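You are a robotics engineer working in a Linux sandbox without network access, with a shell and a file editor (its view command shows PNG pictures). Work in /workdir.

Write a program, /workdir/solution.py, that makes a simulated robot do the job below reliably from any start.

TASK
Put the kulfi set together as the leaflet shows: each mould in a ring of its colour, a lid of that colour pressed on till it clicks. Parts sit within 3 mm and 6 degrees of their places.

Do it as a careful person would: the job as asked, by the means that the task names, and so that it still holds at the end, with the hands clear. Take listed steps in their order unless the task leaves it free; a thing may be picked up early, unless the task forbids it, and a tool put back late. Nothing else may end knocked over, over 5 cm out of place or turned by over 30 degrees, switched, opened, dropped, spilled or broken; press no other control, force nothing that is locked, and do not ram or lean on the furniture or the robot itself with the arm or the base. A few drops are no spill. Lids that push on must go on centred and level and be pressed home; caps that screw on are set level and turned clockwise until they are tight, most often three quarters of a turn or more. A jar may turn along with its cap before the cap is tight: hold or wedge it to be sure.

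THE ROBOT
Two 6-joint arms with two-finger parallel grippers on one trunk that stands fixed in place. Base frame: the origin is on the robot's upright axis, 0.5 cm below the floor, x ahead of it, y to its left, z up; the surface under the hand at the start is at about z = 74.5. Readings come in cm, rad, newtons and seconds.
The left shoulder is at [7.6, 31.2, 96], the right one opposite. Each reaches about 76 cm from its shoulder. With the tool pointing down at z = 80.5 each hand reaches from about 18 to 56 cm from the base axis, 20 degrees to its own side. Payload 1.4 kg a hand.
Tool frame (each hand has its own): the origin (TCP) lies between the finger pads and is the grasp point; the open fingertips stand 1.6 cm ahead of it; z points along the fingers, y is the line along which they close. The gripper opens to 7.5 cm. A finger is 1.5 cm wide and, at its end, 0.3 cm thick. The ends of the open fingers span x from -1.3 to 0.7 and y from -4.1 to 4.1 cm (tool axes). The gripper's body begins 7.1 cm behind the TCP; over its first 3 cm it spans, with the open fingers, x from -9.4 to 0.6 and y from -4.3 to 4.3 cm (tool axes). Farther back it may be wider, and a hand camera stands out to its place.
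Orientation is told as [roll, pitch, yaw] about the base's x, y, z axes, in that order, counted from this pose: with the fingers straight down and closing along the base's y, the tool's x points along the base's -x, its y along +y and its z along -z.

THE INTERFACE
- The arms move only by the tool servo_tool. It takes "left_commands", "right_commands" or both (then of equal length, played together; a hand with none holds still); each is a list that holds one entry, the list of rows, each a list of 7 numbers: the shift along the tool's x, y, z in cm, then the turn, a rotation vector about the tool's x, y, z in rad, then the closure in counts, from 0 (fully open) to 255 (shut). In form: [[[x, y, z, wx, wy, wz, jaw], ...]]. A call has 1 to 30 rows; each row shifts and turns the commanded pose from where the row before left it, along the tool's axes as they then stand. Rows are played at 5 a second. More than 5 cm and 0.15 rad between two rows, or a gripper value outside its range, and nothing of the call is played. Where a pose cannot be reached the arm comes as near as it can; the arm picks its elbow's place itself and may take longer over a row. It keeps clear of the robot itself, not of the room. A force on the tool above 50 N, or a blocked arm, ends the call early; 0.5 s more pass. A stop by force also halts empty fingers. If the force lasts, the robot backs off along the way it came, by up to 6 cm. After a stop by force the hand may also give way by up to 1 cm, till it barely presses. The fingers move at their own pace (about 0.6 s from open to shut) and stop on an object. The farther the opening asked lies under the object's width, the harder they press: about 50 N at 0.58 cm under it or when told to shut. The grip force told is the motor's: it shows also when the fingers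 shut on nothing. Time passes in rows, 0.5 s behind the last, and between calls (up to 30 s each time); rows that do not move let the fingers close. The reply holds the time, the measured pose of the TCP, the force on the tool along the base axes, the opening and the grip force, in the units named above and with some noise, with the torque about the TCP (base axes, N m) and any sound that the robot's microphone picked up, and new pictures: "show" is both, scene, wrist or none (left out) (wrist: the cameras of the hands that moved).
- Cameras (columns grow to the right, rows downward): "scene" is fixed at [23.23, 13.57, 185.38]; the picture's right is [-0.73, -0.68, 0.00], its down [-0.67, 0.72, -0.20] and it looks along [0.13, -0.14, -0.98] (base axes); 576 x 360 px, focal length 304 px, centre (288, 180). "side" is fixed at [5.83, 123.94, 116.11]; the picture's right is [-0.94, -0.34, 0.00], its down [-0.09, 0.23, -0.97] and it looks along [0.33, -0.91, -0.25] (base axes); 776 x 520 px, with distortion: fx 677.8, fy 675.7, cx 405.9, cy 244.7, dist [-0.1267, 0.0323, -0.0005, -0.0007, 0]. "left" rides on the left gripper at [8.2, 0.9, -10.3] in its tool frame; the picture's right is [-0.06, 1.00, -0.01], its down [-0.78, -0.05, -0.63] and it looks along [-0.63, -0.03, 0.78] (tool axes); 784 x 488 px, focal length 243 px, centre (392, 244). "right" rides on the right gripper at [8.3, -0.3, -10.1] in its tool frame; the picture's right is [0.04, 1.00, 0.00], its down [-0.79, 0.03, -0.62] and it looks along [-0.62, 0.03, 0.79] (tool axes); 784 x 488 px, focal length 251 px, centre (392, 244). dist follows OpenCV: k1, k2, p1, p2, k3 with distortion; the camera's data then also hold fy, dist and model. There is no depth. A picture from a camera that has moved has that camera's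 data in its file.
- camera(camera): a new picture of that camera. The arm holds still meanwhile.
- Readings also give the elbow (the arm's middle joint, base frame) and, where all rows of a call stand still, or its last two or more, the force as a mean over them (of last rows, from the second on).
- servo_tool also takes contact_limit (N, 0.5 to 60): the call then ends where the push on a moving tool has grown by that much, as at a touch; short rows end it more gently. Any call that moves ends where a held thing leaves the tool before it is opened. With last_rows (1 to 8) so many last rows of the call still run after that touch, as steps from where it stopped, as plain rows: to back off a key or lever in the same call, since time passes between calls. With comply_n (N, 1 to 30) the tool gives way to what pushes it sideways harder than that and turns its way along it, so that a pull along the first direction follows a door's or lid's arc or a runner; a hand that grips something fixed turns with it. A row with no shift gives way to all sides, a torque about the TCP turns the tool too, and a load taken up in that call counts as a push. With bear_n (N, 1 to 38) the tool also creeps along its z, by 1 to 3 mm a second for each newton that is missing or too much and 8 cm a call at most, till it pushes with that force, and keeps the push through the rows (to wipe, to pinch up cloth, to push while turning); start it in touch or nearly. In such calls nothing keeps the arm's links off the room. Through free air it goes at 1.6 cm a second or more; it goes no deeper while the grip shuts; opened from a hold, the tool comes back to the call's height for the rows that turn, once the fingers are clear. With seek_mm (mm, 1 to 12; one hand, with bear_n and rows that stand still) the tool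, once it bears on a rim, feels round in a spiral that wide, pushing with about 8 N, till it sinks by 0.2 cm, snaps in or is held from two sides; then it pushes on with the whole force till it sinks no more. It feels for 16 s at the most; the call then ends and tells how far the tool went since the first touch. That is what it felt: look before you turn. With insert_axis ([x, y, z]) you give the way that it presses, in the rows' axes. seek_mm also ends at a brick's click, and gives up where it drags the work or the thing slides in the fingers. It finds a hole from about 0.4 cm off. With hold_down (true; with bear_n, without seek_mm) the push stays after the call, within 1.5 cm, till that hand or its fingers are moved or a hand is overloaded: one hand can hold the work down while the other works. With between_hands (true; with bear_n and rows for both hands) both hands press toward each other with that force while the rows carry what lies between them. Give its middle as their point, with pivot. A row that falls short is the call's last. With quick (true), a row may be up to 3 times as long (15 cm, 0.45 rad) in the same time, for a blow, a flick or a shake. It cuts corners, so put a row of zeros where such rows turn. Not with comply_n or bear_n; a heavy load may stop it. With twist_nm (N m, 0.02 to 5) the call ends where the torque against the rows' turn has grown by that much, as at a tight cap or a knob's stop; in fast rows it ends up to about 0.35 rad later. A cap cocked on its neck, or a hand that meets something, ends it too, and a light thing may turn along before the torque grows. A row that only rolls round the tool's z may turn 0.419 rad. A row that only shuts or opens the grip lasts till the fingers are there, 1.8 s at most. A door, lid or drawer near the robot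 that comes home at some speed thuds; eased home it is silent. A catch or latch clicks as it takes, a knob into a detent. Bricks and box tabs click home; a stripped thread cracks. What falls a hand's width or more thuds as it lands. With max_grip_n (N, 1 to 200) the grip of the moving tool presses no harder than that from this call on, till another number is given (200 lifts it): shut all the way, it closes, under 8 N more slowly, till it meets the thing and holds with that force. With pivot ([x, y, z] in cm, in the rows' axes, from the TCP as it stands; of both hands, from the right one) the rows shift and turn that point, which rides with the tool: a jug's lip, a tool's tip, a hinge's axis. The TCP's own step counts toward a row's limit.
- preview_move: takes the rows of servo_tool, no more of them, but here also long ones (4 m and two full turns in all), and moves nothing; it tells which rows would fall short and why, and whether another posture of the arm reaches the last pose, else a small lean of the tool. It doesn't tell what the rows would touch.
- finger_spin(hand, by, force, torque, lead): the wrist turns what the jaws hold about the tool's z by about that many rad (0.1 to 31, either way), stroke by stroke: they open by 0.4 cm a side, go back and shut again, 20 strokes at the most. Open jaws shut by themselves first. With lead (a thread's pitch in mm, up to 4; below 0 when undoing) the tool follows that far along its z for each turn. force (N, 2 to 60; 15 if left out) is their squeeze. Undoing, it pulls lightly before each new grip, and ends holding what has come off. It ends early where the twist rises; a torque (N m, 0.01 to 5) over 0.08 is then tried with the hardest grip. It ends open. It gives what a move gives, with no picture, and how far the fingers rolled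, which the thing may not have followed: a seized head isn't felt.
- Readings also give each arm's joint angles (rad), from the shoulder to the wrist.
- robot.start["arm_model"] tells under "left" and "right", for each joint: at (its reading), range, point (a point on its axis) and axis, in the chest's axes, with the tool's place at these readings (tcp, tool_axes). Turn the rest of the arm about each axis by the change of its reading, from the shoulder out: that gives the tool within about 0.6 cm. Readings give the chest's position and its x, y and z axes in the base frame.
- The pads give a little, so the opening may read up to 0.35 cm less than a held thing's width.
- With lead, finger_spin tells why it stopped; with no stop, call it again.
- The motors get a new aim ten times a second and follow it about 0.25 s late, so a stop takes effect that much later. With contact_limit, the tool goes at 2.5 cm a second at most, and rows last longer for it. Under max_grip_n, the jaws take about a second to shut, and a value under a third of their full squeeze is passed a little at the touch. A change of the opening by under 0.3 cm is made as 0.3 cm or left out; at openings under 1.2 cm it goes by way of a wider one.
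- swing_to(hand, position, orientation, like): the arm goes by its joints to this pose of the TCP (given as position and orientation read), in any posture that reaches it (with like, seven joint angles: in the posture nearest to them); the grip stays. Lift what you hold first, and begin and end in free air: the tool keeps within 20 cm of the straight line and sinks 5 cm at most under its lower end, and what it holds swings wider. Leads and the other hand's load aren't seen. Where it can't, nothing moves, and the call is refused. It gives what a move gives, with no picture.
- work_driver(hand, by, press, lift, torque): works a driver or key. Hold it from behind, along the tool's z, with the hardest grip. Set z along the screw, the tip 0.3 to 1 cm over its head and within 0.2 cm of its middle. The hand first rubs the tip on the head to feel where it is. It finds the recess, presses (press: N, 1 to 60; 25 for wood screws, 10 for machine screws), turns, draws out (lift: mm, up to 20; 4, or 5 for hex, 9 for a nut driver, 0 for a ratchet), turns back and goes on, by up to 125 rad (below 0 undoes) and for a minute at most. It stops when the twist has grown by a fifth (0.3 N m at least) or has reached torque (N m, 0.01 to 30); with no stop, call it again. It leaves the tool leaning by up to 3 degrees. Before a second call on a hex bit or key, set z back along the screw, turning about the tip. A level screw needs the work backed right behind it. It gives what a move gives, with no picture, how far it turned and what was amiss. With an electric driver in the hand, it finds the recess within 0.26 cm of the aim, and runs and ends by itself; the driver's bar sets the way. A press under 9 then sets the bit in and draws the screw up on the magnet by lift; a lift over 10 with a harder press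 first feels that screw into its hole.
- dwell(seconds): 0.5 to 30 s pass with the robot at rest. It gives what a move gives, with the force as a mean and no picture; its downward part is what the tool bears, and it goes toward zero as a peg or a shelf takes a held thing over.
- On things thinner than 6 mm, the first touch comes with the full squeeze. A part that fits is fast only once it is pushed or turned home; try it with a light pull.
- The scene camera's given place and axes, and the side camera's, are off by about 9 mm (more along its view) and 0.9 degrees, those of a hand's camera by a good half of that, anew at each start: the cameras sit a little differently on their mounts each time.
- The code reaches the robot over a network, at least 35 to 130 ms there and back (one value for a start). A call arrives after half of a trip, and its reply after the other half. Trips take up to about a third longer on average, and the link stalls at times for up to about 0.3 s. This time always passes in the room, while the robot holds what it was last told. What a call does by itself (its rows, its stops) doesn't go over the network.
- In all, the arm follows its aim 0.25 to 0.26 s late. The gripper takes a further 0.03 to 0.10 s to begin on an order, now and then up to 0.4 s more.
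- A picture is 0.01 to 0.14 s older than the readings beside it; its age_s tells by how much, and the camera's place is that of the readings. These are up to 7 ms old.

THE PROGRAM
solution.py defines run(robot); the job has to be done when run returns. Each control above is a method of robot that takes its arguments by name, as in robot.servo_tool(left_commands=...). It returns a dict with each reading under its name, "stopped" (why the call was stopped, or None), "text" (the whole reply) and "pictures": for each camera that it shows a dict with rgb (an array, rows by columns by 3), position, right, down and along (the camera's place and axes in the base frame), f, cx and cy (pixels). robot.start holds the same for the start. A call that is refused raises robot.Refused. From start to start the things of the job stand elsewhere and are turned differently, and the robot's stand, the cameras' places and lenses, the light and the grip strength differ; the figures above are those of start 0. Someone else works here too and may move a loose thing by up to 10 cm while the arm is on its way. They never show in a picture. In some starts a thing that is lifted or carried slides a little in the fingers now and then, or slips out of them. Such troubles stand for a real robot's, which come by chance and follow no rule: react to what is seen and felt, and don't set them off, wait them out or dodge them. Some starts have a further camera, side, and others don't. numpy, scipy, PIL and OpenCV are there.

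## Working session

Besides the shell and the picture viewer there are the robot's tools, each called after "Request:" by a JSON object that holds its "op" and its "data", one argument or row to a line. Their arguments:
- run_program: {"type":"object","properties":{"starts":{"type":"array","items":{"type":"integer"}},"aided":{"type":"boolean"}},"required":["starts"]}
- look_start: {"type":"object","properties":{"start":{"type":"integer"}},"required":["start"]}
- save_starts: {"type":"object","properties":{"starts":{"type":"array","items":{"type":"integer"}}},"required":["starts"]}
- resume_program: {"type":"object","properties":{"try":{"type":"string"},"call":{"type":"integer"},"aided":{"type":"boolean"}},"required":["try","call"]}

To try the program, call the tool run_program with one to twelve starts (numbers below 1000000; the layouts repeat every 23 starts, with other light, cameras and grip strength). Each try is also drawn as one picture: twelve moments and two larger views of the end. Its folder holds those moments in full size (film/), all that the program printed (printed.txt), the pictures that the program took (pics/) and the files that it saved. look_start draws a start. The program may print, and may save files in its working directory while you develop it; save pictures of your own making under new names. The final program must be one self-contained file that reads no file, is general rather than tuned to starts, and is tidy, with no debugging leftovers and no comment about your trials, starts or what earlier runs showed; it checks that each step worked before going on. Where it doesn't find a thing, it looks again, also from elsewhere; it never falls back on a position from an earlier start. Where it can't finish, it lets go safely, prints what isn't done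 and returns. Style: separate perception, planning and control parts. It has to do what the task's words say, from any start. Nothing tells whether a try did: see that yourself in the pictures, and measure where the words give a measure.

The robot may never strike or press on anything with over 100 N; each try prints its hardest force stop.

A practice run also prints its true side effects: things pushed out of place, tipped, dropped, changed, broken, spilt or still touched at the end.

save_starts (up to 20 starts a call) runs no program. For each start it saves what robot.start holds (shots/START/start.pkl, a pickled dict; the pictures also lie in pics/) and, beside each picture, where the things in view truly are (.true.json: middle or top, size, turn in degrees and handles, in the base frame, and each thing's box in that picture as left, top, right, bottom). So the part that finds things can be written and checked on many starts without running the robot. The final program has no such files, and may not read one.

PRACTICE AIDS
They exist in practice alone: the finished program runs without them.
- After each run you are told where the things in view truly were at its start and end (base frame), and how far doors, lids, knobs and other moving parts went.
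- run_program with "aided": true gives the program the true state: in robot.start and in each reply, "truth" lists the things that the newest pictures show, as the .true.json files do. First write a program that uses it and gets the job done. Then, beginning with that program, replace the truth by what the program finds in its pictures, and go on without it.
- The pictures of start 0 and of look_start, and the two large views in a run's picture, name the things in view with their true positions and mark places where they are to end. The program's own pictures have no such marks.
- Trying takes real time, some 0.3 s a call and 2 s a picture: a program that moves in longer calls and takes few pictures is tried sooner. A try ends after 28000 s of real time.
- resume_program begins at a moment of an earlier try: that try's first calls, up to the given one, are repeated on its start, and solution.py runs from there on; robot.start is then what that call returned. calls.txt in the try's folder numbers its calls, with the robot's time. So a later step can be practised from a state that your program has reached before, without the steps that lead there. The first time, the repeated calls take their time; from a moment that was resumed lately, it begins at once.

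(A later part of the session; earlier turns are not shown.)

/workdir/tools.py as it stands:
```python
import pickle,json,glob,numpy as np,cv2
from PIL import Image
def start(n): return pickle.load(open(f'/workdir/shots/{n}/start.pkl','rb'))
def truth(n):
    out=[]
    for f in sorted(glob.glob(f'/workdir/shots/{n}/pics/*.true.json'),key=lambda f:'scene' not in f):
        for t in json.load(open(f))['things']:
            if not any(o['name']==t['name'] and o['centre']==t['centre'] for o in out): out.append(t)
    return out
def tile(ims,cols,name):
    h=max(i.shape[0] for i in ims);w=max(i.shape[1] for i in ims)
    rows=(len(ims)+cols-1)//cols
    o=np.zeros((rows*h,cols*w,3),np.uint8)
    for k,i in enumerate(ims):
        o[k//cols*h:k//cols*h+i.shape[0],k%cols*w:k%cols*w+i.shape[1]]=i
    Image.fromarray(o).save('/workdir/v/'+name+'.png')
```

View /workdir/v/a.png

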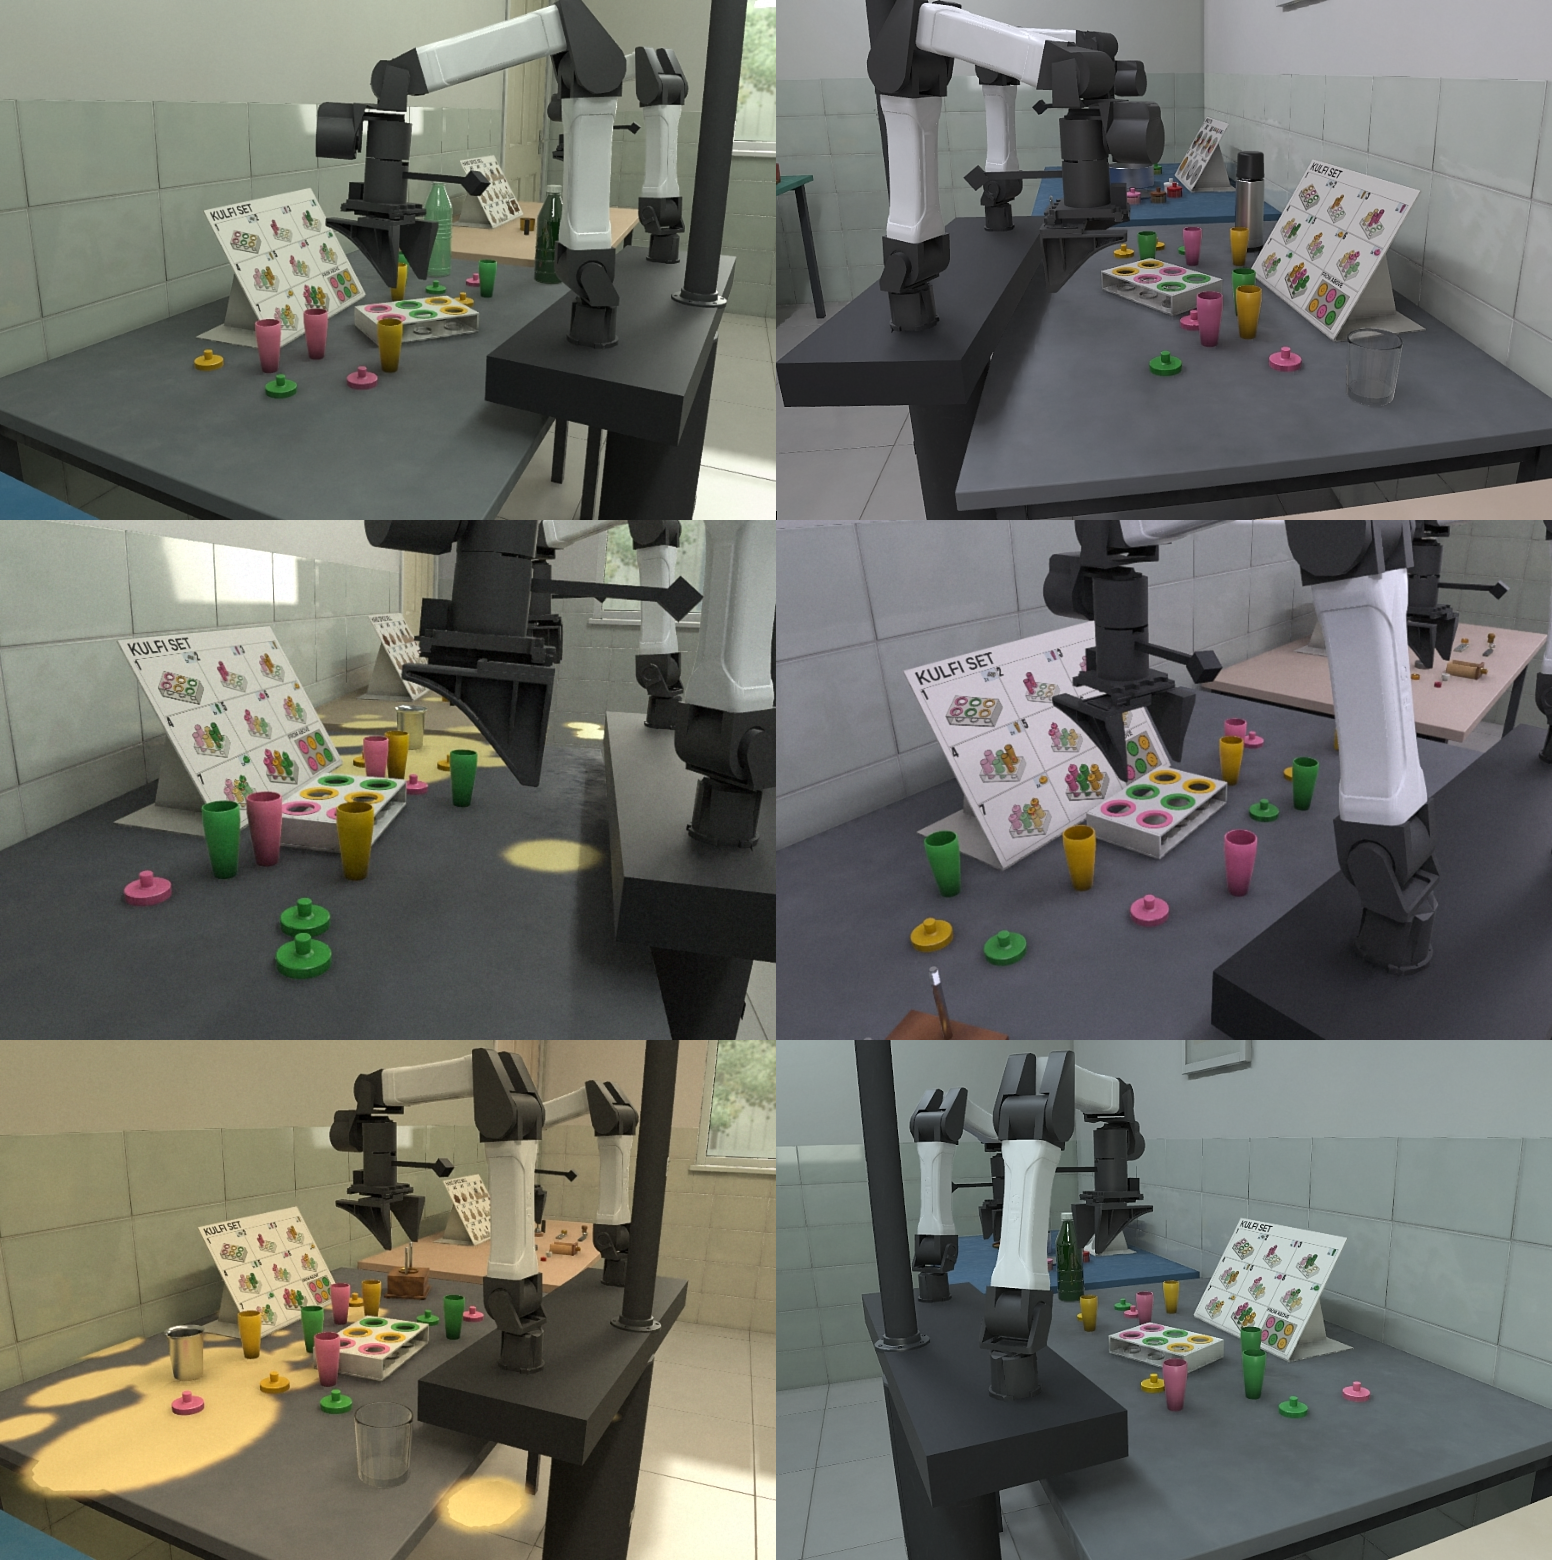

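View /workdir/v/b.png

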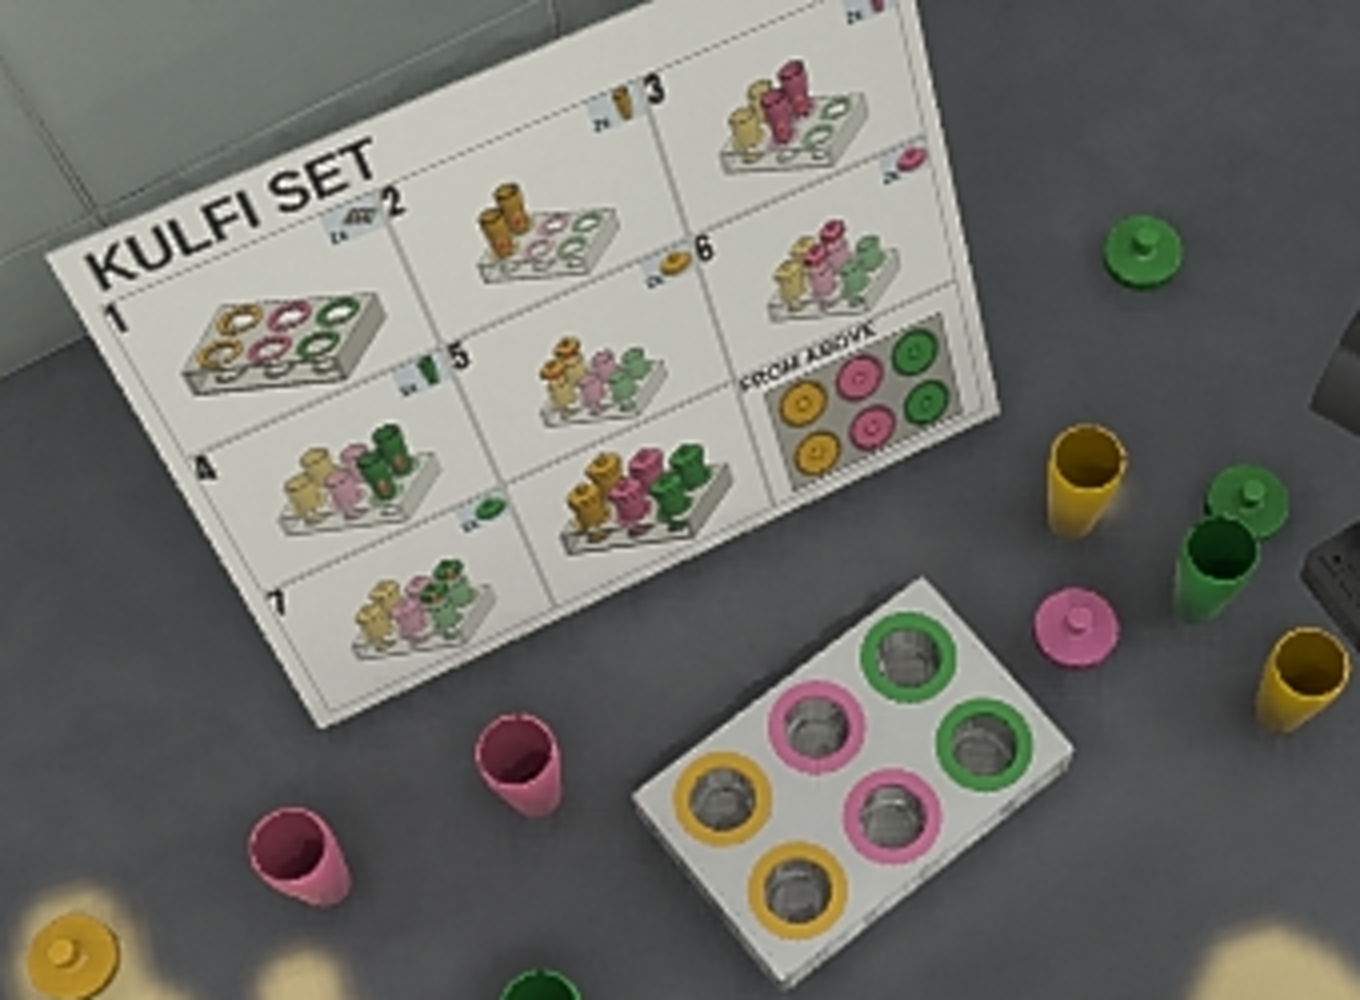

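```bash
cd /workdir && python3 -c "
from tools import *
import matplotlib
" ; python3 -c "
from tools import *
B={'l':np.array([6,30.]),'r':np.array([6,-30.])}
allp=[]
for n in range(23):
    T=truth(n); s=start(n)
    st=[t for t in T if 'stand' in t['name']][0]
    P=[t for t in T if t['name'] in('kulfi mould','mould lid')]
    xy=np.array([t['centre'][:2] for t in P]); allp+=list(xy)
    d=np.minimum(np.linalg.norm(xy-B['l'],axis=1),np.linalg.norm(xy-B['r'],axis=1))
    D=np.linalg.norm(xy[:,None]-xy[None],axis=2)+np.eye(12)*99
    a=np.radians(st['yaw']);R=np.array([[np.cos(a),-np.sin(a)],[np.sin(a),np.cos(a)]]);k=st['size'][0]/20.9
    rings=np.array([st['centre'][:2]+R@np.array([i*6.6*k,j*3.3*k]) for i in(-1,0,1) for j in(-1,1)])
    print(n,'maxpart m %.0f l %.0f'%(d[:6].max(),d[6:].max()),'minsep %.1f'%D.min(),'L',np.linalg.norm(rings-B['l'],axis=1).round(),'R',np.linalg.norm(rings-B['r'],axis=1).round(), s['left_position'],s['right_position'])
allp=np.array(allp);print(allp.min(0),allp.max(0))
for n in range(32):
    print(n,[(t['name'],t['centre'][:2],t['size']) for t in truth(n) if t['name'] not in('kulfi mould','mould lid','kulfi stand')])
"
```

```text
0 maxpart m 59 l 55 minsep 6.6 L [45. 51. 48. 54. 52. 58.] R [59. 64. 54. 60. 51. 57.] [25.58, 47.0, 97.27] [26.86, -45.42, 97.21]
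1 maxpart m 61 l 63 minsep 7.3 L [43. 50. 42. 49. 41. 48.] R [62. 63. 56. 57. 49. 50.] [26.37, 46.47, 96.62] [25.98, -46.45, 101.53]
2 maxpart m 61 l 58 minsep 7.9 L [34. 37. 40. 43. 47. 50.] R [54. 61. 53. 60. 52. 59.] [28.04, 18.59, 102.46] [29.04, -41.82, 97.2]
3 maxpart m 57 l 63 minsep 6.0 L [47. 54. 49. 56. 53. 59.] R [67. 72. 62. 67. 57. 63.] [24.74, 48.15, 97.47] [27.28, -44.41, 97.43]
4 maxpart m 57 l 57 minsep 7.5 L [45. 51. 48. 54. 52. 58.] R [64. 70. 60. 66. 57. 63.] [35.29, 31.82, 96.88] [30.89, -37.1, 96.66]
5 maxpart m 64 l 65 minsep 8.1 L [35. 41. 38. 44. 43. 48.] R [60. 65. 55. 60. 50. 56.] [30.36, 25.14, 102.3] [30.2, -39.11, 97.29]
6 maxpart m 61 l 60 minsep 8.2 L [43. 47. 48. 52. 54. 57.] R [52. 58. 50. 56. 48. 55.] [23.25, 50.09, 96.41] [26.1, -7.82, 101.79]
7 maxpart m 60 l 56 minsep 8.5 L [43. 47. 50. 53. 56. 59.] R [58. 64. 57. 64. 57. 64.] [23.33, 49.53, 99.63] [28.41, -42.89, 96.25]
8 maxpart m 55 l 61 minsep 6.6 L [43. 46. 49. 52. 55. 58.] R [55. 62. 54. 61. 54. 61.] [31.12, 11.81, 96.72] [31.86, -9.87, 96.77]
9 maxpart m 58 l 56 minsep 7.1 L [38. 43. 43. 48. 48. 53.] R [57. 63. 54. 60. 51. 57.] [20.76, 50.75, 97.0] [29.81, -40.39, 98.91]
10 maxpart m 60 l 61 minsep 7.1 L [39. 44. 45. 49. 51. 54.] R [51. 57. 48. 54. 45. 52.] [28.56, 42.19, 97.44] [30.75, -24.76, 100.98]
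11 maxpart m 59 l 63 minsep 7.4 L [44. 51. 45. 52. 47. 54.] R [64. 67. 58. 62. 52. 57.] [22.48, 50.17, 96.83] [28.89, -41.74, 96.73]
12 maxpart m 62 l 54 minsep 8.1 L [48. 55. 51. 58. 55. 61.] R [59. 64. 54. 60. 50. 56.] [27.87, 44.14, 99.25] [34.31, -19.5, 96.64]
13 maxpart m 54 l 60 minsep 7.0 L [45. 50. 49. 54. 53. 58.] R [53. 58. 49. 55. 46. 52.] [28.09, 43.93, 96.42] [27.62, -18.72, 102.56]
14 maxpart m 59 l 60 minsep 7.3 L [47. 54. 49. 55. 52. 58.] R [68. 72. 63. 68. 59. 64.] [21.92, 50.96, 102.04] [29.53, -41.26, 97.47]
15 maxpart m 62 l 56 minsep 7.8 L [47. 54. 46. 53. 46. 53.] R [65. 67. 58. 61. 52. 55.] [30.93, 24.88, 96.45] [29.19, -41.8, 96.22]
16 maxpart m 65 l 61 minsep 6.6 L [44. 51. 46. 52. 48. 54.] R [65. 69. 60. 65. 55. 60.] [27.62, 44.55, 100.09] [34.02, -20.27, 96.6]
17 maxpart m 57 l 65 minsep 7.2 L [48. 53. 51. 57. 56. 61.] R [58. 64. 55. 60. 52. 58.] [33.51, 20.82, 96.8] [27.9, -44.15, 101.77]
18 maxpart m 64 l 58 minsep 6.5 L [46. 53. 48. 54. 50. 56.] R [66. 71. 61. 66. 56. 62.] [35.44, 31.97, 96.76] [29.72, -40.05, 96.67]
19 maxpart m 61 l 63 minsep 6.6 L [40. 42. 46. 48. 53. 55.] R [56. 63. 56. 63. 57. 64.] [33.41, 33.27, 97.56] [30.05, -39.86, 97.23]
20 maxpart m 56 l 65 minsep 6.5 L [42. 44. 49. 51. 56. 58.] R [51. 58. 51. 59. 53. 60.] [25.42, 47.55, 97.77] [27.33, -45.25, 97.68]
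21 maxpart m 67 l 63 minsep 6.2 L [41. 46. 45. 50. 50. 55.] R [53. 58. 49. 54. 45. 51.] [34.44, 19.43, 96.78] [26.43, -46.26, 99.01]
22 maxpart m 59 l 61 minsep 7.0 L [42. 47. 46. 51. 51. 56.] R [62. 68. 60. 66. 58. 64.] [29.28, 26.76, 101.51] [29.52, -40.71, 96.87]
[ 32.1 -41.3] [72.5 54.6]
0 [('canister', [34.2, -46.9], [11.2, 11.2, 16.5]), ('dark green bottle', [67.1, -47.6], [7.8, 7.8, 25.2])]
1 [('dark green bottle', [35.7, -44.0], [7.8, 7.8, 25.2]), ('water bottle', [64.6, -35.6], [7.8, 7.8, 26.7])]
2 []
3 [('steel tumbler', [59.5, -41.8], [7.6, 7.4, 9.3])]
4 [('washing-up liquid', [46.9, -37.9], [7.8, 5.0, 22.5]), ('mill case', [29.8, 64.7], [13.2, 11.6, 14.2]), ('leaflet', [72.9, 18.3], [43.3, 19.8, 27.3])]
5 [('tumbler', [17.0, 51.1], [8.0, 7.8, 9.2]), ('mill case', [63.5, -33.5], [13.2, 11.6, 14.2])]
6 [('dark green bottle', [49.0, 60.7], [7.8, 7.8, 25.2])]
7 [('kitchen roll', [37.9, 63.6], [11.2, 11.2, 23.0])]
8 [('kitchen roll', [41.6, -40.8], [11.2, 11.2, 23.0]), ('water bottle', [39.9, 47.5], [7.8, 7.8, 26.7])]
9 [('tumbler', [36.3, -42.9], [8.0, 7.8, 9.2])]
10 [('canister', [36.6, 58.5], [11.2, 11.2, 16.5]), ('mill case', [41.4, -45.8], [13.2, 11.6, 14.2])]
11 [('steel tumbler', [39.6, 60.3], [7.6, 7.4, 9.3])]
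12 []
13 [('steel tumbler', [39.7, 53.1], [7.6, 7.4, 9.3])]
14 [('pepper mill', [22.8, 53.4], [5.6, 5.6, 18.0])]
15 [('canister', [29.1, -50.5], [11.2, 11.2, 16.5]), ('steel tumbler', [45.8, 43.8], [7.6, 7.4, 9.3]), ('dark green bottle', [64.4, -33.2], [7.8, 7.8, 25.2])]
16 [('mill case', [21.3, 61.0], [13.2, 11.6, 14.2]), ('canister', [38.9, -47.8], [11.2, 11.2, 16.5]), ('kitchen roll', [59.3, -47.1], [11.2, 11.2, 23.0])]
17 [('pepper mill', [36.8, -44.8], [5.6, 5.6, 18.0])]
18 [('pepper mill', [53.3, -40.8], [5.6, 5.6, 18.0])]
19 [('canister', [16.2, 59.0], [11.2, 11.2, 16.5])]
20 [('dark green bottle', [40.8, 59.9], [7.8, 7.8, 25.2]), ('pepper mill', [53.1, -44.3], [5.6, 5.6, 18.0]), ('canister', [59.5, 60.8], [11.2, 11.2, 16.5])]
21 [('tumbler', [34.5, -55.6], [8.0, 7.8, 9.2]), ('washing-up liquid', [64.1, 9.9], [7.8, 5.0, 22.5])]
22 [('kitchen roll', [39.3, 55.3], [11.2, 11.2, 23.0])]
23 [('canister', [34.2, -46.9], [11.2, 11.2, 16.5]), ('dark green bottle', [67.1, -47.6], [7.8, 7.8, 25.2])]
24 [('kitchen roll', [44.2, -46.4], [11.2, 11.2, 23.0]), ('tumbler', [42.2, 66.0], [8.0, 7.8, 9.2])]
25 [('vacuum flask', [68.4, 47.4], [7.6, 7.6, 26.5]), ('mill case', [18.5, 57.1], [13.2, 11.6, 14.2])]
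26 []
27 [('washing-up liquid', [46.9, -37.9], [7.8, 5.0, 22.5]), ('mill case', [29.8, 64.7], [13.2, 11.6, 14.2])]
28 [('mill case', [63.5, -33.5], [13.2, 11.6, 14.2]), ('tumbler', [17.0, 51.1], [8.0, 7.8, 9.2])]
29 [('dark green bottle', [49.0, 60.7], [7.8, 7.8, 25.2])]
30 [('kitchen roll', [37.9, 63.6], [11.2, 11.2, 23.0])]
31 [('water bottle', [39.9, 47.5], [7.8, 7.8, 26.7]), ('kitchen roll', [41.6, -40.8], [11.2, 11.2, 23.0]), ('mill case', [56.8, 60.2], [13.2, 11.6, 14.2])]Traceback (most recent call last):
  File "<string>", line 3, in <module>
    import matplotlib
ModuleNotFoundError: No module named 'matplotlib'
```

```bash
cd /workdir && mkdir -p exp && cat > exp/base.py <<'E'
import numpy as np, pickle, cv2
from scipy.spatial.transform import Rotation as Rot
R0=np.diag([-1.,1,-1])
def pose(R,p):
    T=np.eye(4);T[:3,:3]=R;T[:3,3]=p;return T
def tool_R(az,tilt):
    return Rot.from_euler('ZY',[az,-tilt]).as_matrix()@R0
BASE={'left':np.array([6,30.]),'right':np.array([6,-30.])}
class Bot:
    def __init__(s,robot):
        s.r=robot;s.last=robot.start;s.log=[('start',None,robot.start)]
        s.cmd={h:s.pose(h) for h in BASE}; s.jaw={h:0 for h in BASE}
    def pose(s,h):
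        return pose(Rot.from_euler('xyz',s.last[h+'_orientation']).as_matrix()@R0,s.last[h+'_position'])
    def call(s,name,tag=None,**k):
        r=getattr(s.r,name)(**k); s.log.append((name,dict(k,tag=tag,cmd={h:c.copy() for h,c in s.cmd.items()}),r))
        if 'left_position' in r or 'right_position' in r: s.last={**s.last,**r}
        return r
    def rows(s,A,B,jaw,step=3.,n=None):
        d=np.linalg.norm(B[:3,3]-A[:3,3]); w=Rot.from_matrix(A[:3,:3].T@B[:3,:3]).as_rotvec()
        n=n or max(1,int(np.ceil(max(d/step,np.linalg.norm(w)/0.12))))
        out=[];R=A[:3,:3]
        for i in range(n):
            out.append([*(R.T@(B[:3,3]-A[:3,3])/n),*(w/n),jaw]); R=R@Rot.from_rotvec(w/n).as_matrix()
        return [[float(x) for x in r] for r in out]
    def move(s,h,B,step=3.,jaw=None,tag=None,still=0,n=None,**k):
        if jaw is not None: s.jaw[h]=jaw
        rows=s.rows(s.cmd[h],B,s.jaw[h],step,n)+[[0,0,0,0,0,0,s.jaw[h]]]*still
        s.cmd[h]=B.copy()
        r=s.call('servo_tool',tag,**{h+'_commands':[rows]},**k)
        P=s.pose(h)
        print(tag,'t',r['t'],'err',(P[:3,3]-B[:3,3]).round(2),np.degrees(Rot.from_matrix(P[:3,:3]@B[:3,:3].T).as_rotvec()).round(1),'F',r.get(h+'_wrist_force'),'w',r.get(h+'_gripper_width'),r['stopped'])
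        return r
    def save(s): pickle.dump(s.log,open('log.pkl','wb'))
def at(h,p,tilt,daz=0):
    d=np.array(p[:2])-BASE[h]
    return pose(tool_R(np.arctan2(d[1],d[0])+np.radians(daz),np.radians(tilt)),p)
E
cat > exp/e1.py <<'E'
def run(robot):
    b=Bot(robot);h='left'
    try:
        print(robot.start['truth'])
        r=b.move(h,at(h,[40,15,98],20),tag='a',show='wrist'); print(r['text']); print({k:v for k,v in r.items() if k not in('pictures','text','truth')})
        for i in range(2): b.move(h,b.cmd[h],tag='still')
        for d in ([.2,0,0],)*5+([-.2,0,0],)*6+([0,.2,0],)*5+([0,-.2,0],)*6+([0,0,.2],)*5+([0,0,-.2],)*6:
            T=b.cmd[h].copy();T[:3,3]+=d
            r=b.move(h,T,tag=str(d)); print('    ',r['left_position'],r['left_joint angles'])
        for p,t,a in [([45,10,90],20,0),([48,8,86],20,0),([50,6,84],30,0),([50,6,82],40,0),([44,12,86],0,0),([44,12,86],10,-40),([46,6,88],20,30),([35,15,90],0,0),([30,20,85],10,0),([43,25.3,90],10,0),([44.6,25,86],10,0),([44.1,46.7,88],10,0),([44.1,46.7,80],10,0)]:
            r=b.move(h,at(h,p,t,a),tag=str((p,t,a)),still=2,show='wrist')
        r=b.call('camera',camera='scene');print(r['text'])
        r=b.call('camera',camera='side')
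        r=b.call('preview_move',left_commands=[[[-30,0,-10,0,0,0,0]]]);print(r)
    finally: b.save()
E
cat exp/base.py exp/e1.py > solution.py
```

```text
(no output)
```

Request:
{"op": "run_program", "data": {
  "starts": [0],
  "aided": true
}}

```text
start 0: the program ran to its end; ended at 54 s after 52 calls; force stops 0; side effects: none; picture: runs/003_start0/film.png
truly, at the start (base frame, cm): kulfi stand middle [50.8, 5.4, 76.6], turned -86.0 degrees; kulfi mould middle [63.3, -14.9, 78.7], turned 100.0 degrees; kulfi mould middle [64.4, 31.8, 78.7], turned 120.0 degrees; kulfi mould middle [51.2, -21.7, 78.7], turned 114.0 degrees; kulfi mould middle [58.9, -21.0, 78.7], turned 69.0 degrees; kulfi mould middle [62.3, 23.8, 78.7], turned 85.0 degrees; kulfi mould middle [44.6, 25.0, 78.7], turned 123.0 degrees; mould lid middle [43.7, -29.5, 75.8], turned 100.0 degrees; mould lid middle [44.1, 46.7, 75.8], turned 37.0 degrees; mould lid middle [60.5, -27.4, 75.8], turned 92.0 degrees; mould lid middle [58.6, 40.1, 75.8], turned 72.0 degrees; mould lid middle [50.5, -13.3, 75.8], turned 58.0 degrees; mould lid middle [54.1, 27.9, 75.8], turned 119.0 degrees; canister middle [34.2, -46.9, 82.7], turned -122.0 degrees; dark green bottle middle [67.1, -47.6, 87.1], turned -164.0 degrees
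truly, at the end (base frame, cm): kulfi stand middle [51.7, 11.2, 76.6], turned -86.0 degrees; kulfi mould middle [63.3, -14.9, 78.7], turned 100.0 degrees; kulfi mould middle [64.4, 31.8, 78.7], turned 120.0 degrees; kulfi mould middle [51.2, -21.7, 78.7], turned 114.0 degrees; kulfi mould middle [58.9, -21.0, 78.7], turned 69.0 degrees; kulfi mould middle [62.3, 23.8, 78.7], turned 85.0 degrees; kulfi mould middle [44.6, 25.0, 78.7], turned 123.0 degrees; mould lid middle [43.7, -29.5, 75.8], turned 100.0 degrees; mould lid middle [44.1, 46.7, 75.8], turned 37.0 degrees; mould lid middle [60.5, -27.4, 75.8], turned 92.0 degrees; mould lid middle [58.6, 40.1, 75.8], turned 72.0 degrees; mould lid middle [50.5, -13.3, 75.8], turned 58.0 degrees; mould lid middle [54.1, 27.9, 75.8], turned 119.0 degrees; canister middle [34.2, -46.9, 82.7], turned -122.0 degrees; dark green bottle middle [67.1, -47.6, 87.1], turned -164.0 degrees
6.7, 80], 10, 0) t 53.5 err [ 0.33 -0.14  0.71] [ 0.4 -0.5 -0.4] F [-3.1, -1.1, -0.6] w 7.5 None
taken
{'stopped': None, 'text': "left hand would fall short: row 1 (row 1: the arm can't take that pose from this posture; short by 20.3 cm and 0.0 rad; no clear posture reaches the last pose from here)", 'left hand would fall short': "row 1 (row 1: the arm can't take that pose from this posture; short by 20.3 cm and 0.0 rad; no clear posture reaches the last pose from here)", 'truth': [{'name': 'kulfi stand', 'centre': [51.7, 11.2, 76.6], 'size': [20.9, 13.3, 4.3], 'yaw': -86.0, 'tilt': 0, 'foot_top_z': [74.5, 78.8]}, {'name': 'kulfi mould', 'centre': [63.3, -14.9, 78.7], 'size': [4.2, 4.2, 8.4], 'yaw': 100.0, 'tilt': 0, 'foot_top_z': [74.5, 82.9]}, {'name': 'kulfi mould', 'centre': [64.4, 31.8, 78.7], 'size': [4.2, 4.2, 8.4], 'yaw': 120.0, 'tilt':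 0, 'foot_top_z': [74.5, 82.9]}, {'name': 'kulfi mould', 'centre': [51.2, -21.7, 78.7], 'size': [4.2, 4.2, 8.4], 'yaw': 114.0, 'tilt': 0, 'foot_top_z': [74.5, 82.9]}, {'name': 'kulfi mould', 'centre': [58.9, -21.0, 78.7], 'size': [4.2, 4.2, 8.4], 'yaw': 69.0, 'tilt': 0, 'foot_top_z': [74.5, 82.9]}, {'name': 'kulfi mould', 'centre': [62.3, 23.8, 78.7], 'size': [4.2, 4.2, 8.4], 'yaw': 85.0, 'tilt': 0, 'foot_top_z': [74.5, 82.9]}, {'name': 'kulfi mould', 'centre': [44.6, 25.0, 78.7], 'size': [4.2, 4.2, 8.4], 'yaw': 123.0, 'tilt': 0, 'foot_top_z': [74.5, 82.9]}, {'name': 'mould lid', 'centre': [43.7, -29.5, 75.8], 'size': [4.9, 4.9, 2.7], 'yaw': 100.0, 'tilt': 0, 'foot_top_z': [74.5, 77.2]}, {'name': 'mould lid', 'centre': [44.1, 46.7, 75.8], 'size': [4.9, 4.9, 2.7], 'yaw': 37.0, 'tilt': 0, 'foot_top_z': [74.5, 77.2]}, {'name': 'mould lid', 'centre': [60.5, -27.4, 75.8], 'size': [4.9, 4.9, 2.7], 'yaw': 92.0, 'tilt': 0, 'foot_top_z': [74.5, 77.2]}, {'name': 'mould lid', 'centre': [58.6, 40.1, 75.8], 'size': [4.9, 4.9, 2.7], 'yaw': 72.0, 'tilt': 0, 'foot_top_z': [74.5, 77.2]}, {'name': 'mould lid', 'centre': [50.5, -13.3, 75.8], 'size': [4.9, 4.9, 2.7], 'yaw': 58.0, 'tilt': 0, 'foot_top_z': [74.5, 77.2]}, {'name': 'mould lid', 'centre': [54.1, 27.9, 75.8], 'size': [4.9, 4.9, 2.7], 'yaw': 119.0, 'tilt': 0, 'foot_top_z': [74.5, 77.2]}, {'name': 'canister', 'centre': [34.2, -46.9, 82.7], 'size': [11.2, 11.2, 16.5], 'yaw': -122.0, 'tilt': 0, 'foot_top_z': [74.5, 91.0]}, {'name': 'dark green bottle', 'centre': [67.1, -47.6, 87.1], 'size': [7.8, 7.8, 25.2], 'yaw': -164.0, 'tilt': 0, 'foot_top_z': [74.5, 99.7]}], 'pictures': {}}
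```

```bash
cd /workdir/runs/003_start0 && ls . pics | head -60 | tr '\n' ' '; tail -n +2 printed.txt | cut -c1-260 | head -130
```

```text
.: calls.txt film film.png log.pkl pics printed.txt solution.py  pics: 000_left.json 000_left.png 000_right.json 000_right.png 000_scene.json 000_scene.png 000_side.json 000_side.png 001_left.json 001_left.png 042_left.json 042_left.png 043_left.json 043_left.png 045_left.json 045_left.png 046_left.json 046_left.png 047_left.json 047_left.png 048_left.json 048_left.png 050_left.json 050_left.png 051_left.json 051_left.png 052_left.json 052_left.png 054_left.json 054_left.png 055_left.json 055_left.png 056_left.json 056_left.png 058_left.json 058_left.png 059_scene.json 059_scene.png 060_side.json 060_side.png a t 3.0 err [-0.45  0.45  0.06] [-0.1  0.5 -0.4] F [-3.2, 2.5, -2.0] w 7.5 None
t: 3.0
left_position: [39.55, 15.45, 98.06]
left_orientation: [-0.005, -0.342, -0.421]
left_wrist_force: [-3.2, 2.5, -2.0]
left_wrist_torque: [-0.03, 0.04, -0.03]
left_gripper_width: 7.5
left_gripper_force: 0.0
left_joint angles: [0.405, 0.206, 0.0, 1.59, 1.002, 1.56, -0.014]
left_elbow: [12.79, 27.11, 121.8]
right_position: [26.87, -45.42, 97.21]
right_orientation: [-0.012, 0.016, -0.005]
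right_wrist_force: [0.3, 1.0, -0.2]
right_wrist_torque: [0.0, -0.01, -0.01]
right_gripper_width: 7.5
right_gripper_force: 0.0
right_joint angles: [-0.538, 0.098, 0.0, 1.756, 1.295, 1.59, -0.532]
right_elbow: [9.89, -32.29, 122.3]
left joints allow a turn about the tool's z of: [2.094, -2.094]
chest position: [-0.01, 0.01, 95.99]
chest axes: [[1.0, 0.0, 0.0], [0.0, 1.0, 0.0], [0.0, 0.0, 1.0]]
{'stopped': None, 't': 3.0, 'left_position': [39.55, 15.45, 98.06], 'left_orientation': [-0.005, -0.342, -0.421], 'left_wrist_force': [-3.2, 2.5, -2.0], 'left_wrist_torque': [-0.03, 0.04, -0.03], 'left_gripper_width': 7.5, 'left_gripper_force': 0.0, 'left_join
still t 3.7 err [-0.46  0.45  0.06] [-0.2  0.5 -0.5] F [-1.7, 0.5, 0.0] w 7.5 None
still t 4.5 err [-0.46  0.45  0.06] [-0.2  0.5 -0.5] F [-1.3, 1.3, -0.8] w 7.5 None
[0.2, 0, 0] t 5.2 err [-0.46  0.4   0.05] [-0.2  0.4 -0.5] F [-2.7, 1.1, -0.8] w 7.5 None
     [39.74, 15.4, 98.05] [0.405, 0.213, 0.0, 1.583, 1.002, 1.559, -0.014]
[0.2, 0, 0] t 6.0 err [-0.48  0.36  0.03] [-0.2  0.4 -0.5] F [-1.5, 1.7, -0.9] w 7.5 None
     [39.92, 15.36, 98.03] [0.405, 0.22, 0.0, 1.576, 1.002, 1.559, -0.014]
[0.2, 0, 0] t 6.7 err [-0.52  0.29  0.  ] [-0.2  0.4 -0.3] F [-1.5, 0.1, -0.3] w 7.5 None
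     [40.08, 15.29, 98.0] [0.403, 0.227, 0.0, 1.569, 1.002, 1.559, -0.016]
[0.2, 0, 0] t 7.5 err [-0.29  0.22  0.13] [-0.4  0.1 -0.2] F [-3.7, 1.7, -1.9] w 7.5 None
     [40.51, 15.22, 98.13] [0.401, 0.237, 0.0, 1.552, 1.002, 1.559, -0.016]
[0.2, 0, 0] t 8.2 err [-0.43  0.19  0.09] [-0.3  0.2 -0.2] F [-2.6, 0.8, -0.8] w 7.5 None
     [40.57, 15.19, 98.09] [0.401, 0.241, 0.0, 1.55, 1.002, 1.559, -0.016]
[-0.2, 0, 0] t 9.0 err [-0.27  0.1   0.12] [-0.4  0.1 -0.3] F [-0.3, 0.6, 0.5] w 7.5 None
     [40.53, 15.1, 98.12] [0.403, 0.241, 0.0, 1.55, 1.002, 1.559, -0.014]
[-0.2, 0, 0] t 9.7 err [-0.09  0.06  0.13] [-0.4  0.1 -0.4] F [1.2, -0.5, 0.5] w 7.5 None
     [40.51, 15.06, 98.13] [0.405, 0.241, 0.0, 1.55, 1.002, 1.559, -0.014]
[-0.2, 0, 0] t 10.5 err [0.11 0.04 0.11] [-0.4  0.1 -0.4] F [1.4, 0.6, 1.0] w 7.5 None
     [40.51, 15.04, 98.11] [0.407, 0.239, 0.0, 1.55, 1.002, 1.56, -0.014]
[-0.2, 0, 0] t 11.2 err [-0.02  0.14 -0.32] [-0.1  0.8 -0.5] F [2.1, -0.7, 1.2] w 7.5 None
     [40.18, 15.14, 97.68] [0.407, 0.239, 0.0, 1.566, 1.0, 1.56, -0.012]
[-0.2, 0, 0] t 12.0 err [-0.01  0.09 -0.34] [-0.1  0.8 -0.5] F [2.2, -0.4, 0.6] w 7.5 None
     [39.99, 15.09, 97.66] [0.41, 0.234, 0.0, 1.574, 0.998, 1.56, -0.01]
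[-0.2, 0, 0] t 12.7 err [ 0.06  0.13 -0.3 ] [-0.2  0.8 -0.3] F [0.0, -0.4, -0.5] w 7.5 None
     [39.86, 15.13, 97.7] [0.41, 0.229, 0.0, 1.578, 0.998, 1.56, -0.007]
[0, 0.2, 0] t 13.5 err [ 0.07 -0.02 -0.29] [-0.2  0.8 -0.1] F [1.5, -0.3, 0.7] w 7.5 None
     [39.87, 15.18, 97.71] [0.408, 0.227, 0.0, 1.58, 0.998, 1.56, -0.007]
[0, 0.2, 0] t 14.3 err [ 0.09 -0.17 -0.22] [-0.2  0.7 -0.1] F [1.5, -1.1, 0.5] w 7.5 None
     [39.89, 15.23, 97.78] [0.407, 0.223, 0.0, 1.58, 0.998, 1.56, -0.007]
[0, 0.2, 0] t 15.0 err [ 0.07 -0.25 -0.2 ] [-0.2  0.7 -0.1] F [2.7, -1.2, 1.5] w 7.5 None
     [39.87, 15.35, 97.8] [0.405, 0.222, 0.0, 1.581, 0.997, 1.56, -0.007]
[0, 0.2, 0] t 15.8 err [-0.05 -0.27 -0.31] [-0.   0.9  0.1] F [1.7, -0.4, 1.4] w 7.5 None
     [39.75, 15.53, 97.69] [0.401, 0.218, 0.0, 1.59, 0.997, 1.56, -0.01]
[0, 0.2, 0] t 16.6 err [-0.05 -0.2  -0.33] [0.1 0.8 0.1] F [2.3, -1.4, 0.4] w 7.5 None
     [39.75, 15.8, 97.67] [0.394, 0.216, 0.0, 1.595, 0.997, 1.559, -0.016]
[0, -0.2, 0] t 17.3 err [-0.07 -0.07 -0.36] [0.1 1.  0.1] F [1.4, -1.4, -0.3] w 7.5 None
     [39.73, 15.73, 97.64] [0.398, 0.216, 0.0, 1.593, 0.997, 1.56, -0.014]
[0, -0.2, 0] t 18.1 err [-0.11  0.03 -0.35] [ 0.1  1.  -0.1] F [1.2, -0.2, 0.8] w 7.5 None
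     [39.69, 15.63, 97.65] [0.4, 0.216, 0.0, 1.593, 0.997, 1.56, -0.014]
[0, -0.2, 0] t 18.8 err [-0.14  0.18 -0.35] [ 0.1  1.  -0.1] F [0.8, 0.0, 0.1] w 7.5 None
     [39.66, 15.58, 97.65] [0.401, 0.216, 0.0, 1.593, 0.997, 1.56, -0.012]
[0, -0.2, 0] t 19.6 err [-0.22  0.18 -0.35] [ 0.   1.  -0.2] F [-0.2, 0.4, -0.3] w 7.5 None
     [39.58, 15.38, 97.65] [0.407, 0.216, 0.0, 1.593, 0.997, 1.56, -0.009]
[0, -0.2, 0] t 20.3 err [-0.29  0.24 -0.34] [ 0.   1.  -0.2] F [-0.3, 2.4, -1.2] w 7.5 None
     [39.51, 15.24, 97.66] [0.412, 0.216, 0.0, 1.593, 0.997, 1.562, -0.005]
[0, -0.2, 0] t 21.1 err [-0.3   0.25 -0.29] [-0.1  0.8 -0.2] F [-0.6, 0.2, -0.6] w 7.5 None
     [39.5, 15.05, 97.71] [0.415, 0.216, 0.0, 1.59, 0.997, 1.562, 0.0]
[0, 0, 0.2] t 21.8 err [-0.1   0.19 -0.25] [-0.2  0.4 -0.2] F [-1.8, 0.8, -2.0] w 7.5 None
     [39.7, 14.99, 97.95] [0.415, 0.216, 0.0, 1.583, 0.998, 1.562, 0.0]
[0, 0, 0.2] t 22.6 err [ 0.    0.14 -0.28] [-0.3  0.2 -0.2] F [-0.6, 0.5, -0.6] w 7.5 None
     [39.8, 14.94, 98.12] [0.415, 0.216, 0.0, 1.576, 0.998, 1.562, 0.0]
[0, 0, 0.2] t 23.3 err [ 0.04  0.06 -0.24] [-0.5 -0.  -0.3] F [-2.5, 1.3, -0.2] w 7.5 None
     [39.84, 14.86, 98.36] [0.417, 0.218, 0.0, 1.567, 1.004, 1.562, 0.0]
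[0, 0, 0.2] t 24.1 err [-0.03  0.04 -0.29] [-0.5  0.1 -0.1] F [-1.1, 1.0, -0.9] w 7.5 None
     [39.77, 14.84, 98.51] [0.419, 0.216, 0.0, 1.562, 1.012, 1.564, 0.002]
[0, 0, 0.2] t 24.8 err [-0.03  0.08 -0.3 ] [-0.5  0.1 -0.1] F [-1.8, 0.8, -0.9] w 7.5 None
     [39.77, 14.88, 98.7] [0.417, 0.216, 0.0, 1.553, 1.019, 1.562, 0.002]
[0, 0, -0.2] t 25.6 err [-0.03  0.07 -0.11] [-0.5  0.1 -0.1] F [-1.3, 0.8, -0.2] w 7.5 None
     [39.77, 14.87, 98.69] [0.417, 0.218, 0.0, 1.555, 1.019, 1.564, 0.002]
[0, 0, -0.2] t 26.3 err [-0.02  0.07  0.08] [-0.5  0.1 -0.1] F [1.3, 1.0, 0.6] w 7.5 None
     [39.78, 14.87, 98.68] [0.417, 0.218, 0.0, 1.555, 1.019, 1.564, 0.002]
[0, 0, -0.2] t 27.1 err [-0.01  0.06  0.28] [-0.5  0.1 -0.1] F [1.0, -0.9, 0.8] w 7.5 None
     [39.79, 14.86, 98.68] [0.417, 0.218, 0.0, 1.555, 1.018, 1.564, 0.002]
[0, 0, -0.2] t 27.8 err [-0.14  0.04  0.22] [-0.4  0.3 -0.1] F [1.7, -0.8, 1.8] w 7.5 None
     [39.66, 14.84, 98.42] [0.419, 0.216, 0.0, 1.566, 1.012, 1.564, 0.003]
[0, 0, -0.2] t 28.6 err [-0.15  0.07  0.2 ] [-0.4  0.4 -0.1] F [0.6, -0.5, 0.3] w 7.5 None
     [39.65, 14.87, 98.2] [0.419, 0.216, 0.0, 1.573, 1.005, 1.564, 0.003]
[0, 0, -0.2] t 29.3 err [-0.13  0.07  0.2 ] [-0.4  0.4 -0.1] F [0.4, -0.6, 1.1] w 7.5 None
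     [39.67, 14.87, 98.0] [0.419, 0.216, 0.0, 1.581, 0.997, 1.564, 0.003]
([45, 10, 90], 20, 0) t 31.1 err [-0.44  0.24  0.33] [0.  0.6 0.2] F [-2.7, 1.7, -0.5] w 7.5 None
([48, 8, 86], 20, 0) t 32.4 err [-0.31  0.31  0.25] [-0.1  0.4  0.4] F [-1.4, 1.9, 0.3] w 7.5 None
([50, 6, 84], 30, 0) t 33.8 err [-0.05  0.15  0.01] [0.1 0.6 0.3] F [0.9, -1.3, 0.2] w 7.5 None
([50, 6, 82], 40, 0) t 35.2 err [-0.08  0.12 -0.52] [0.6 1.1 0.1] F [1.7, -1.2, -0.7] w 7.5 None
([44, 12, 86], 0, 0) t 37.3 err [-0.02 -0.36  0.39] [-0.5 -0.6 -0.4] F [-3.5, 0.6, -0.4] w 7.5 None
([44, 12, 86], 10, -40) t 39.5 err [-0.04  0.32 -0.52] [1.  1.1 0.7] F [2.2, -1.3, 0.1] w 7.5 None
([46, 6, 88], 20, 30) t 42.5 err [-0.19  0.24 -0.11] [-0.2  0.2 -0.2] F [-1.5, 0.1, -0.3] w 7.5 None
([35, 15, 90], 0, 0) t 44.4 err [ 0.34 -0.15 -0.21] [ 0.6 -0.5  0.1] F [1.7, -1.6, 0.8] w 7.5 None
([30, 20, 85], 10, 0) t 46.0 err [0.03 0.01 0.01] [0.9 0.6 0.2] F [1.7, -0.3, -0.5] w 7.5 None
([43, 25.3, 90], 10, 0) t 48.0 err [-0.01 -0.06  0.16] [ 0.1 -0.6 -0.6] F [-2.2, -0.7, -1.0] w 7.5 None
([44.6, 25, 86], 10, 0) t 49.3 err [-0.1   0.08  0.6 ] [ 0.2 -0.4 -0.5] F [-0.7, 0.5, 0.6] w 7.5 None
([44.1, 46.7, 88], 10, 0) t 51.9 err [ 0.09 -0.37  0.12] [ 0.5 -0.6 -0.4] F [-2.0, -1.4, -0.7] w 7.5 None
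([44.1, 46.7, 80], 10, 0) t 53.5 err [ 0.33 -0.14  0.71] [ 0.4 -0.5 -0.4] F [-3.1, -1.1, -0.6] w 7.5 None
taken
{'stopped': None, 'text': "left hand would fall short: row 1 (row 1: the arm can't take that pose from this posture; short by 20.3 cm and 0.0 rad; no clear posture reaches the last pose from here)", 'left hand would fall short': "row 1 (row 1: the arm can't ta
```

View /workdir/runs/003_start0/film.png

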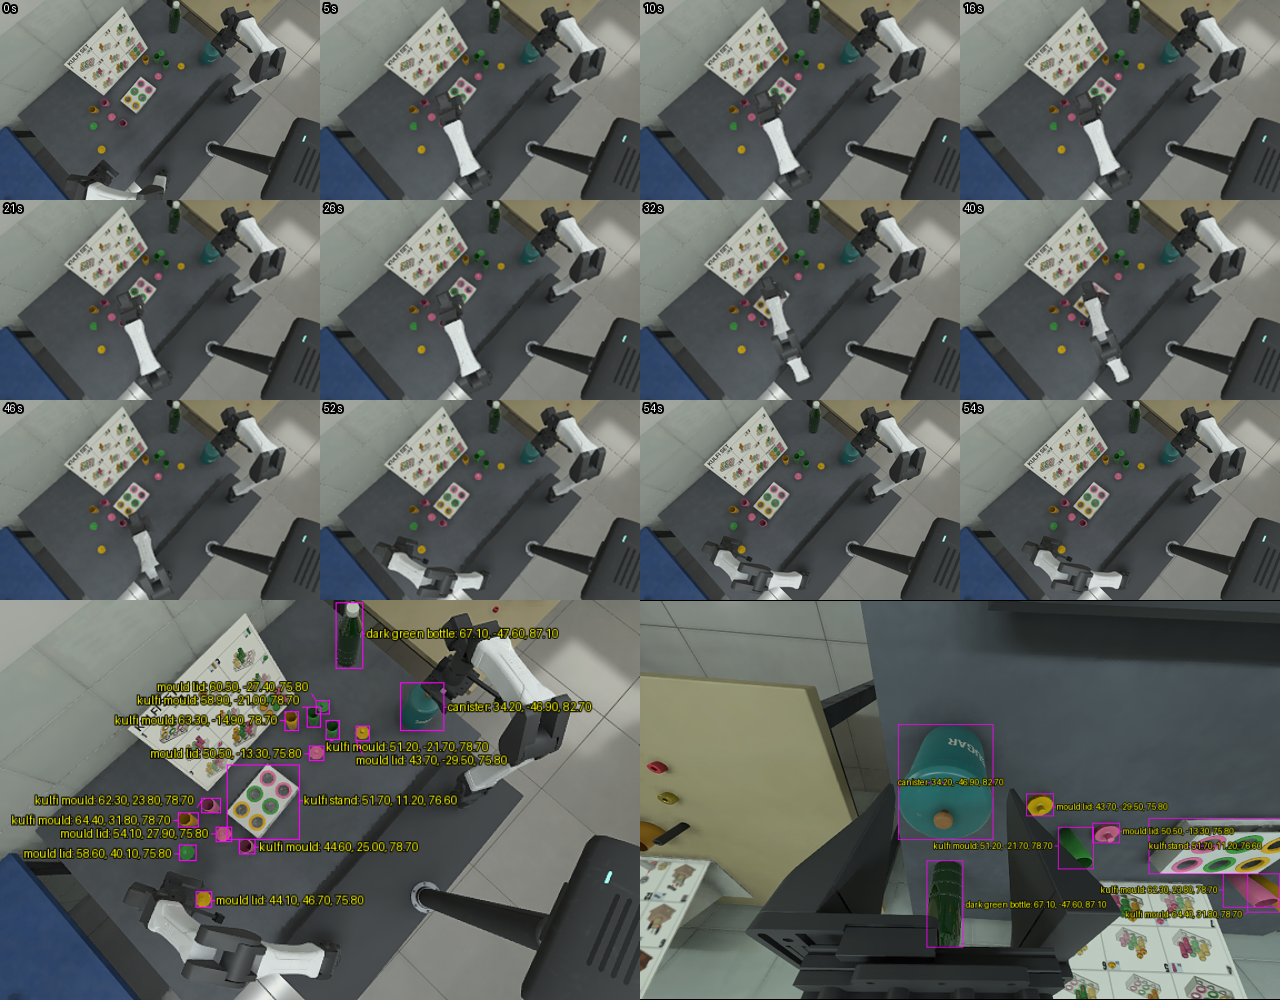

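```bash
cd /workdir && cat >> tools.py <<'E'
def log(run):
    return pickle.load(open(glob.glob(f'/workdir/runs/{run:03d}_*/log.pkl')[0],'rb'))
E
python3 -c "
from tools import *
L=log(3)
P=[(i,e) for i,e in enumerate(L) if 'left' in e[2]['pictures']]
for i,e in P: print(i,e[1] and e[1]['tag'],[t['centre'] for t in e[2]['truth'] if 'stand' in t['name']])
tile([e[2]['pictures']['left']['rgb'][::-1,::-1] for i,e in [P[k] for k in (2,4,5,6,12,14)]],2,'a')
"
```

```text
0 None [[50.8, 5.4, 76.6]]
1 a [[50.8, 5.4, 76.6]]
37 ([45, 10, 90], 20, 0) [[50.8, 5.4, 76.6]]
38 ([48, 8, 86], 20, 0) [[51.7, 11.2, 76.6]]
39 ([50, 6, 84], 30, 0) [[51.7, 11.2, 76.6]]
40 ([50, 6, 82], 40, 0) [[51.7, 11.2, 76.6]]
41 ([44, 12, 86], 0, 0) [[51.7, 11.2, 76.6]]
42 ([44, 12, 86], 10, -40) [[51.7, 11.2, 76.6]]
43 ([46, 6, 88], 20, 30) [[51.7, 11.2, 76.6]]
44 ([35, 15, 90], 0, 0) [[51.7, 11.2, 76.6]]
45 ([30, 20, 85], 10, 0) [[51.7, 11.2, 76.6]]
46 ([43, 25.3, 90], 10, 0) [[51.7, 11.2, 76.6]]
47 ([44.6, 25, 86], 10, 0) [[51.7, 11.2, 76.6]]
48 ([44.1, 46.7, 88], 10, 0) [[51.7, 11.2, 76.6]]
49 ([44.1, 46.7, 80], 10, 0) [[51.7, 11.2, 76.6]]
```

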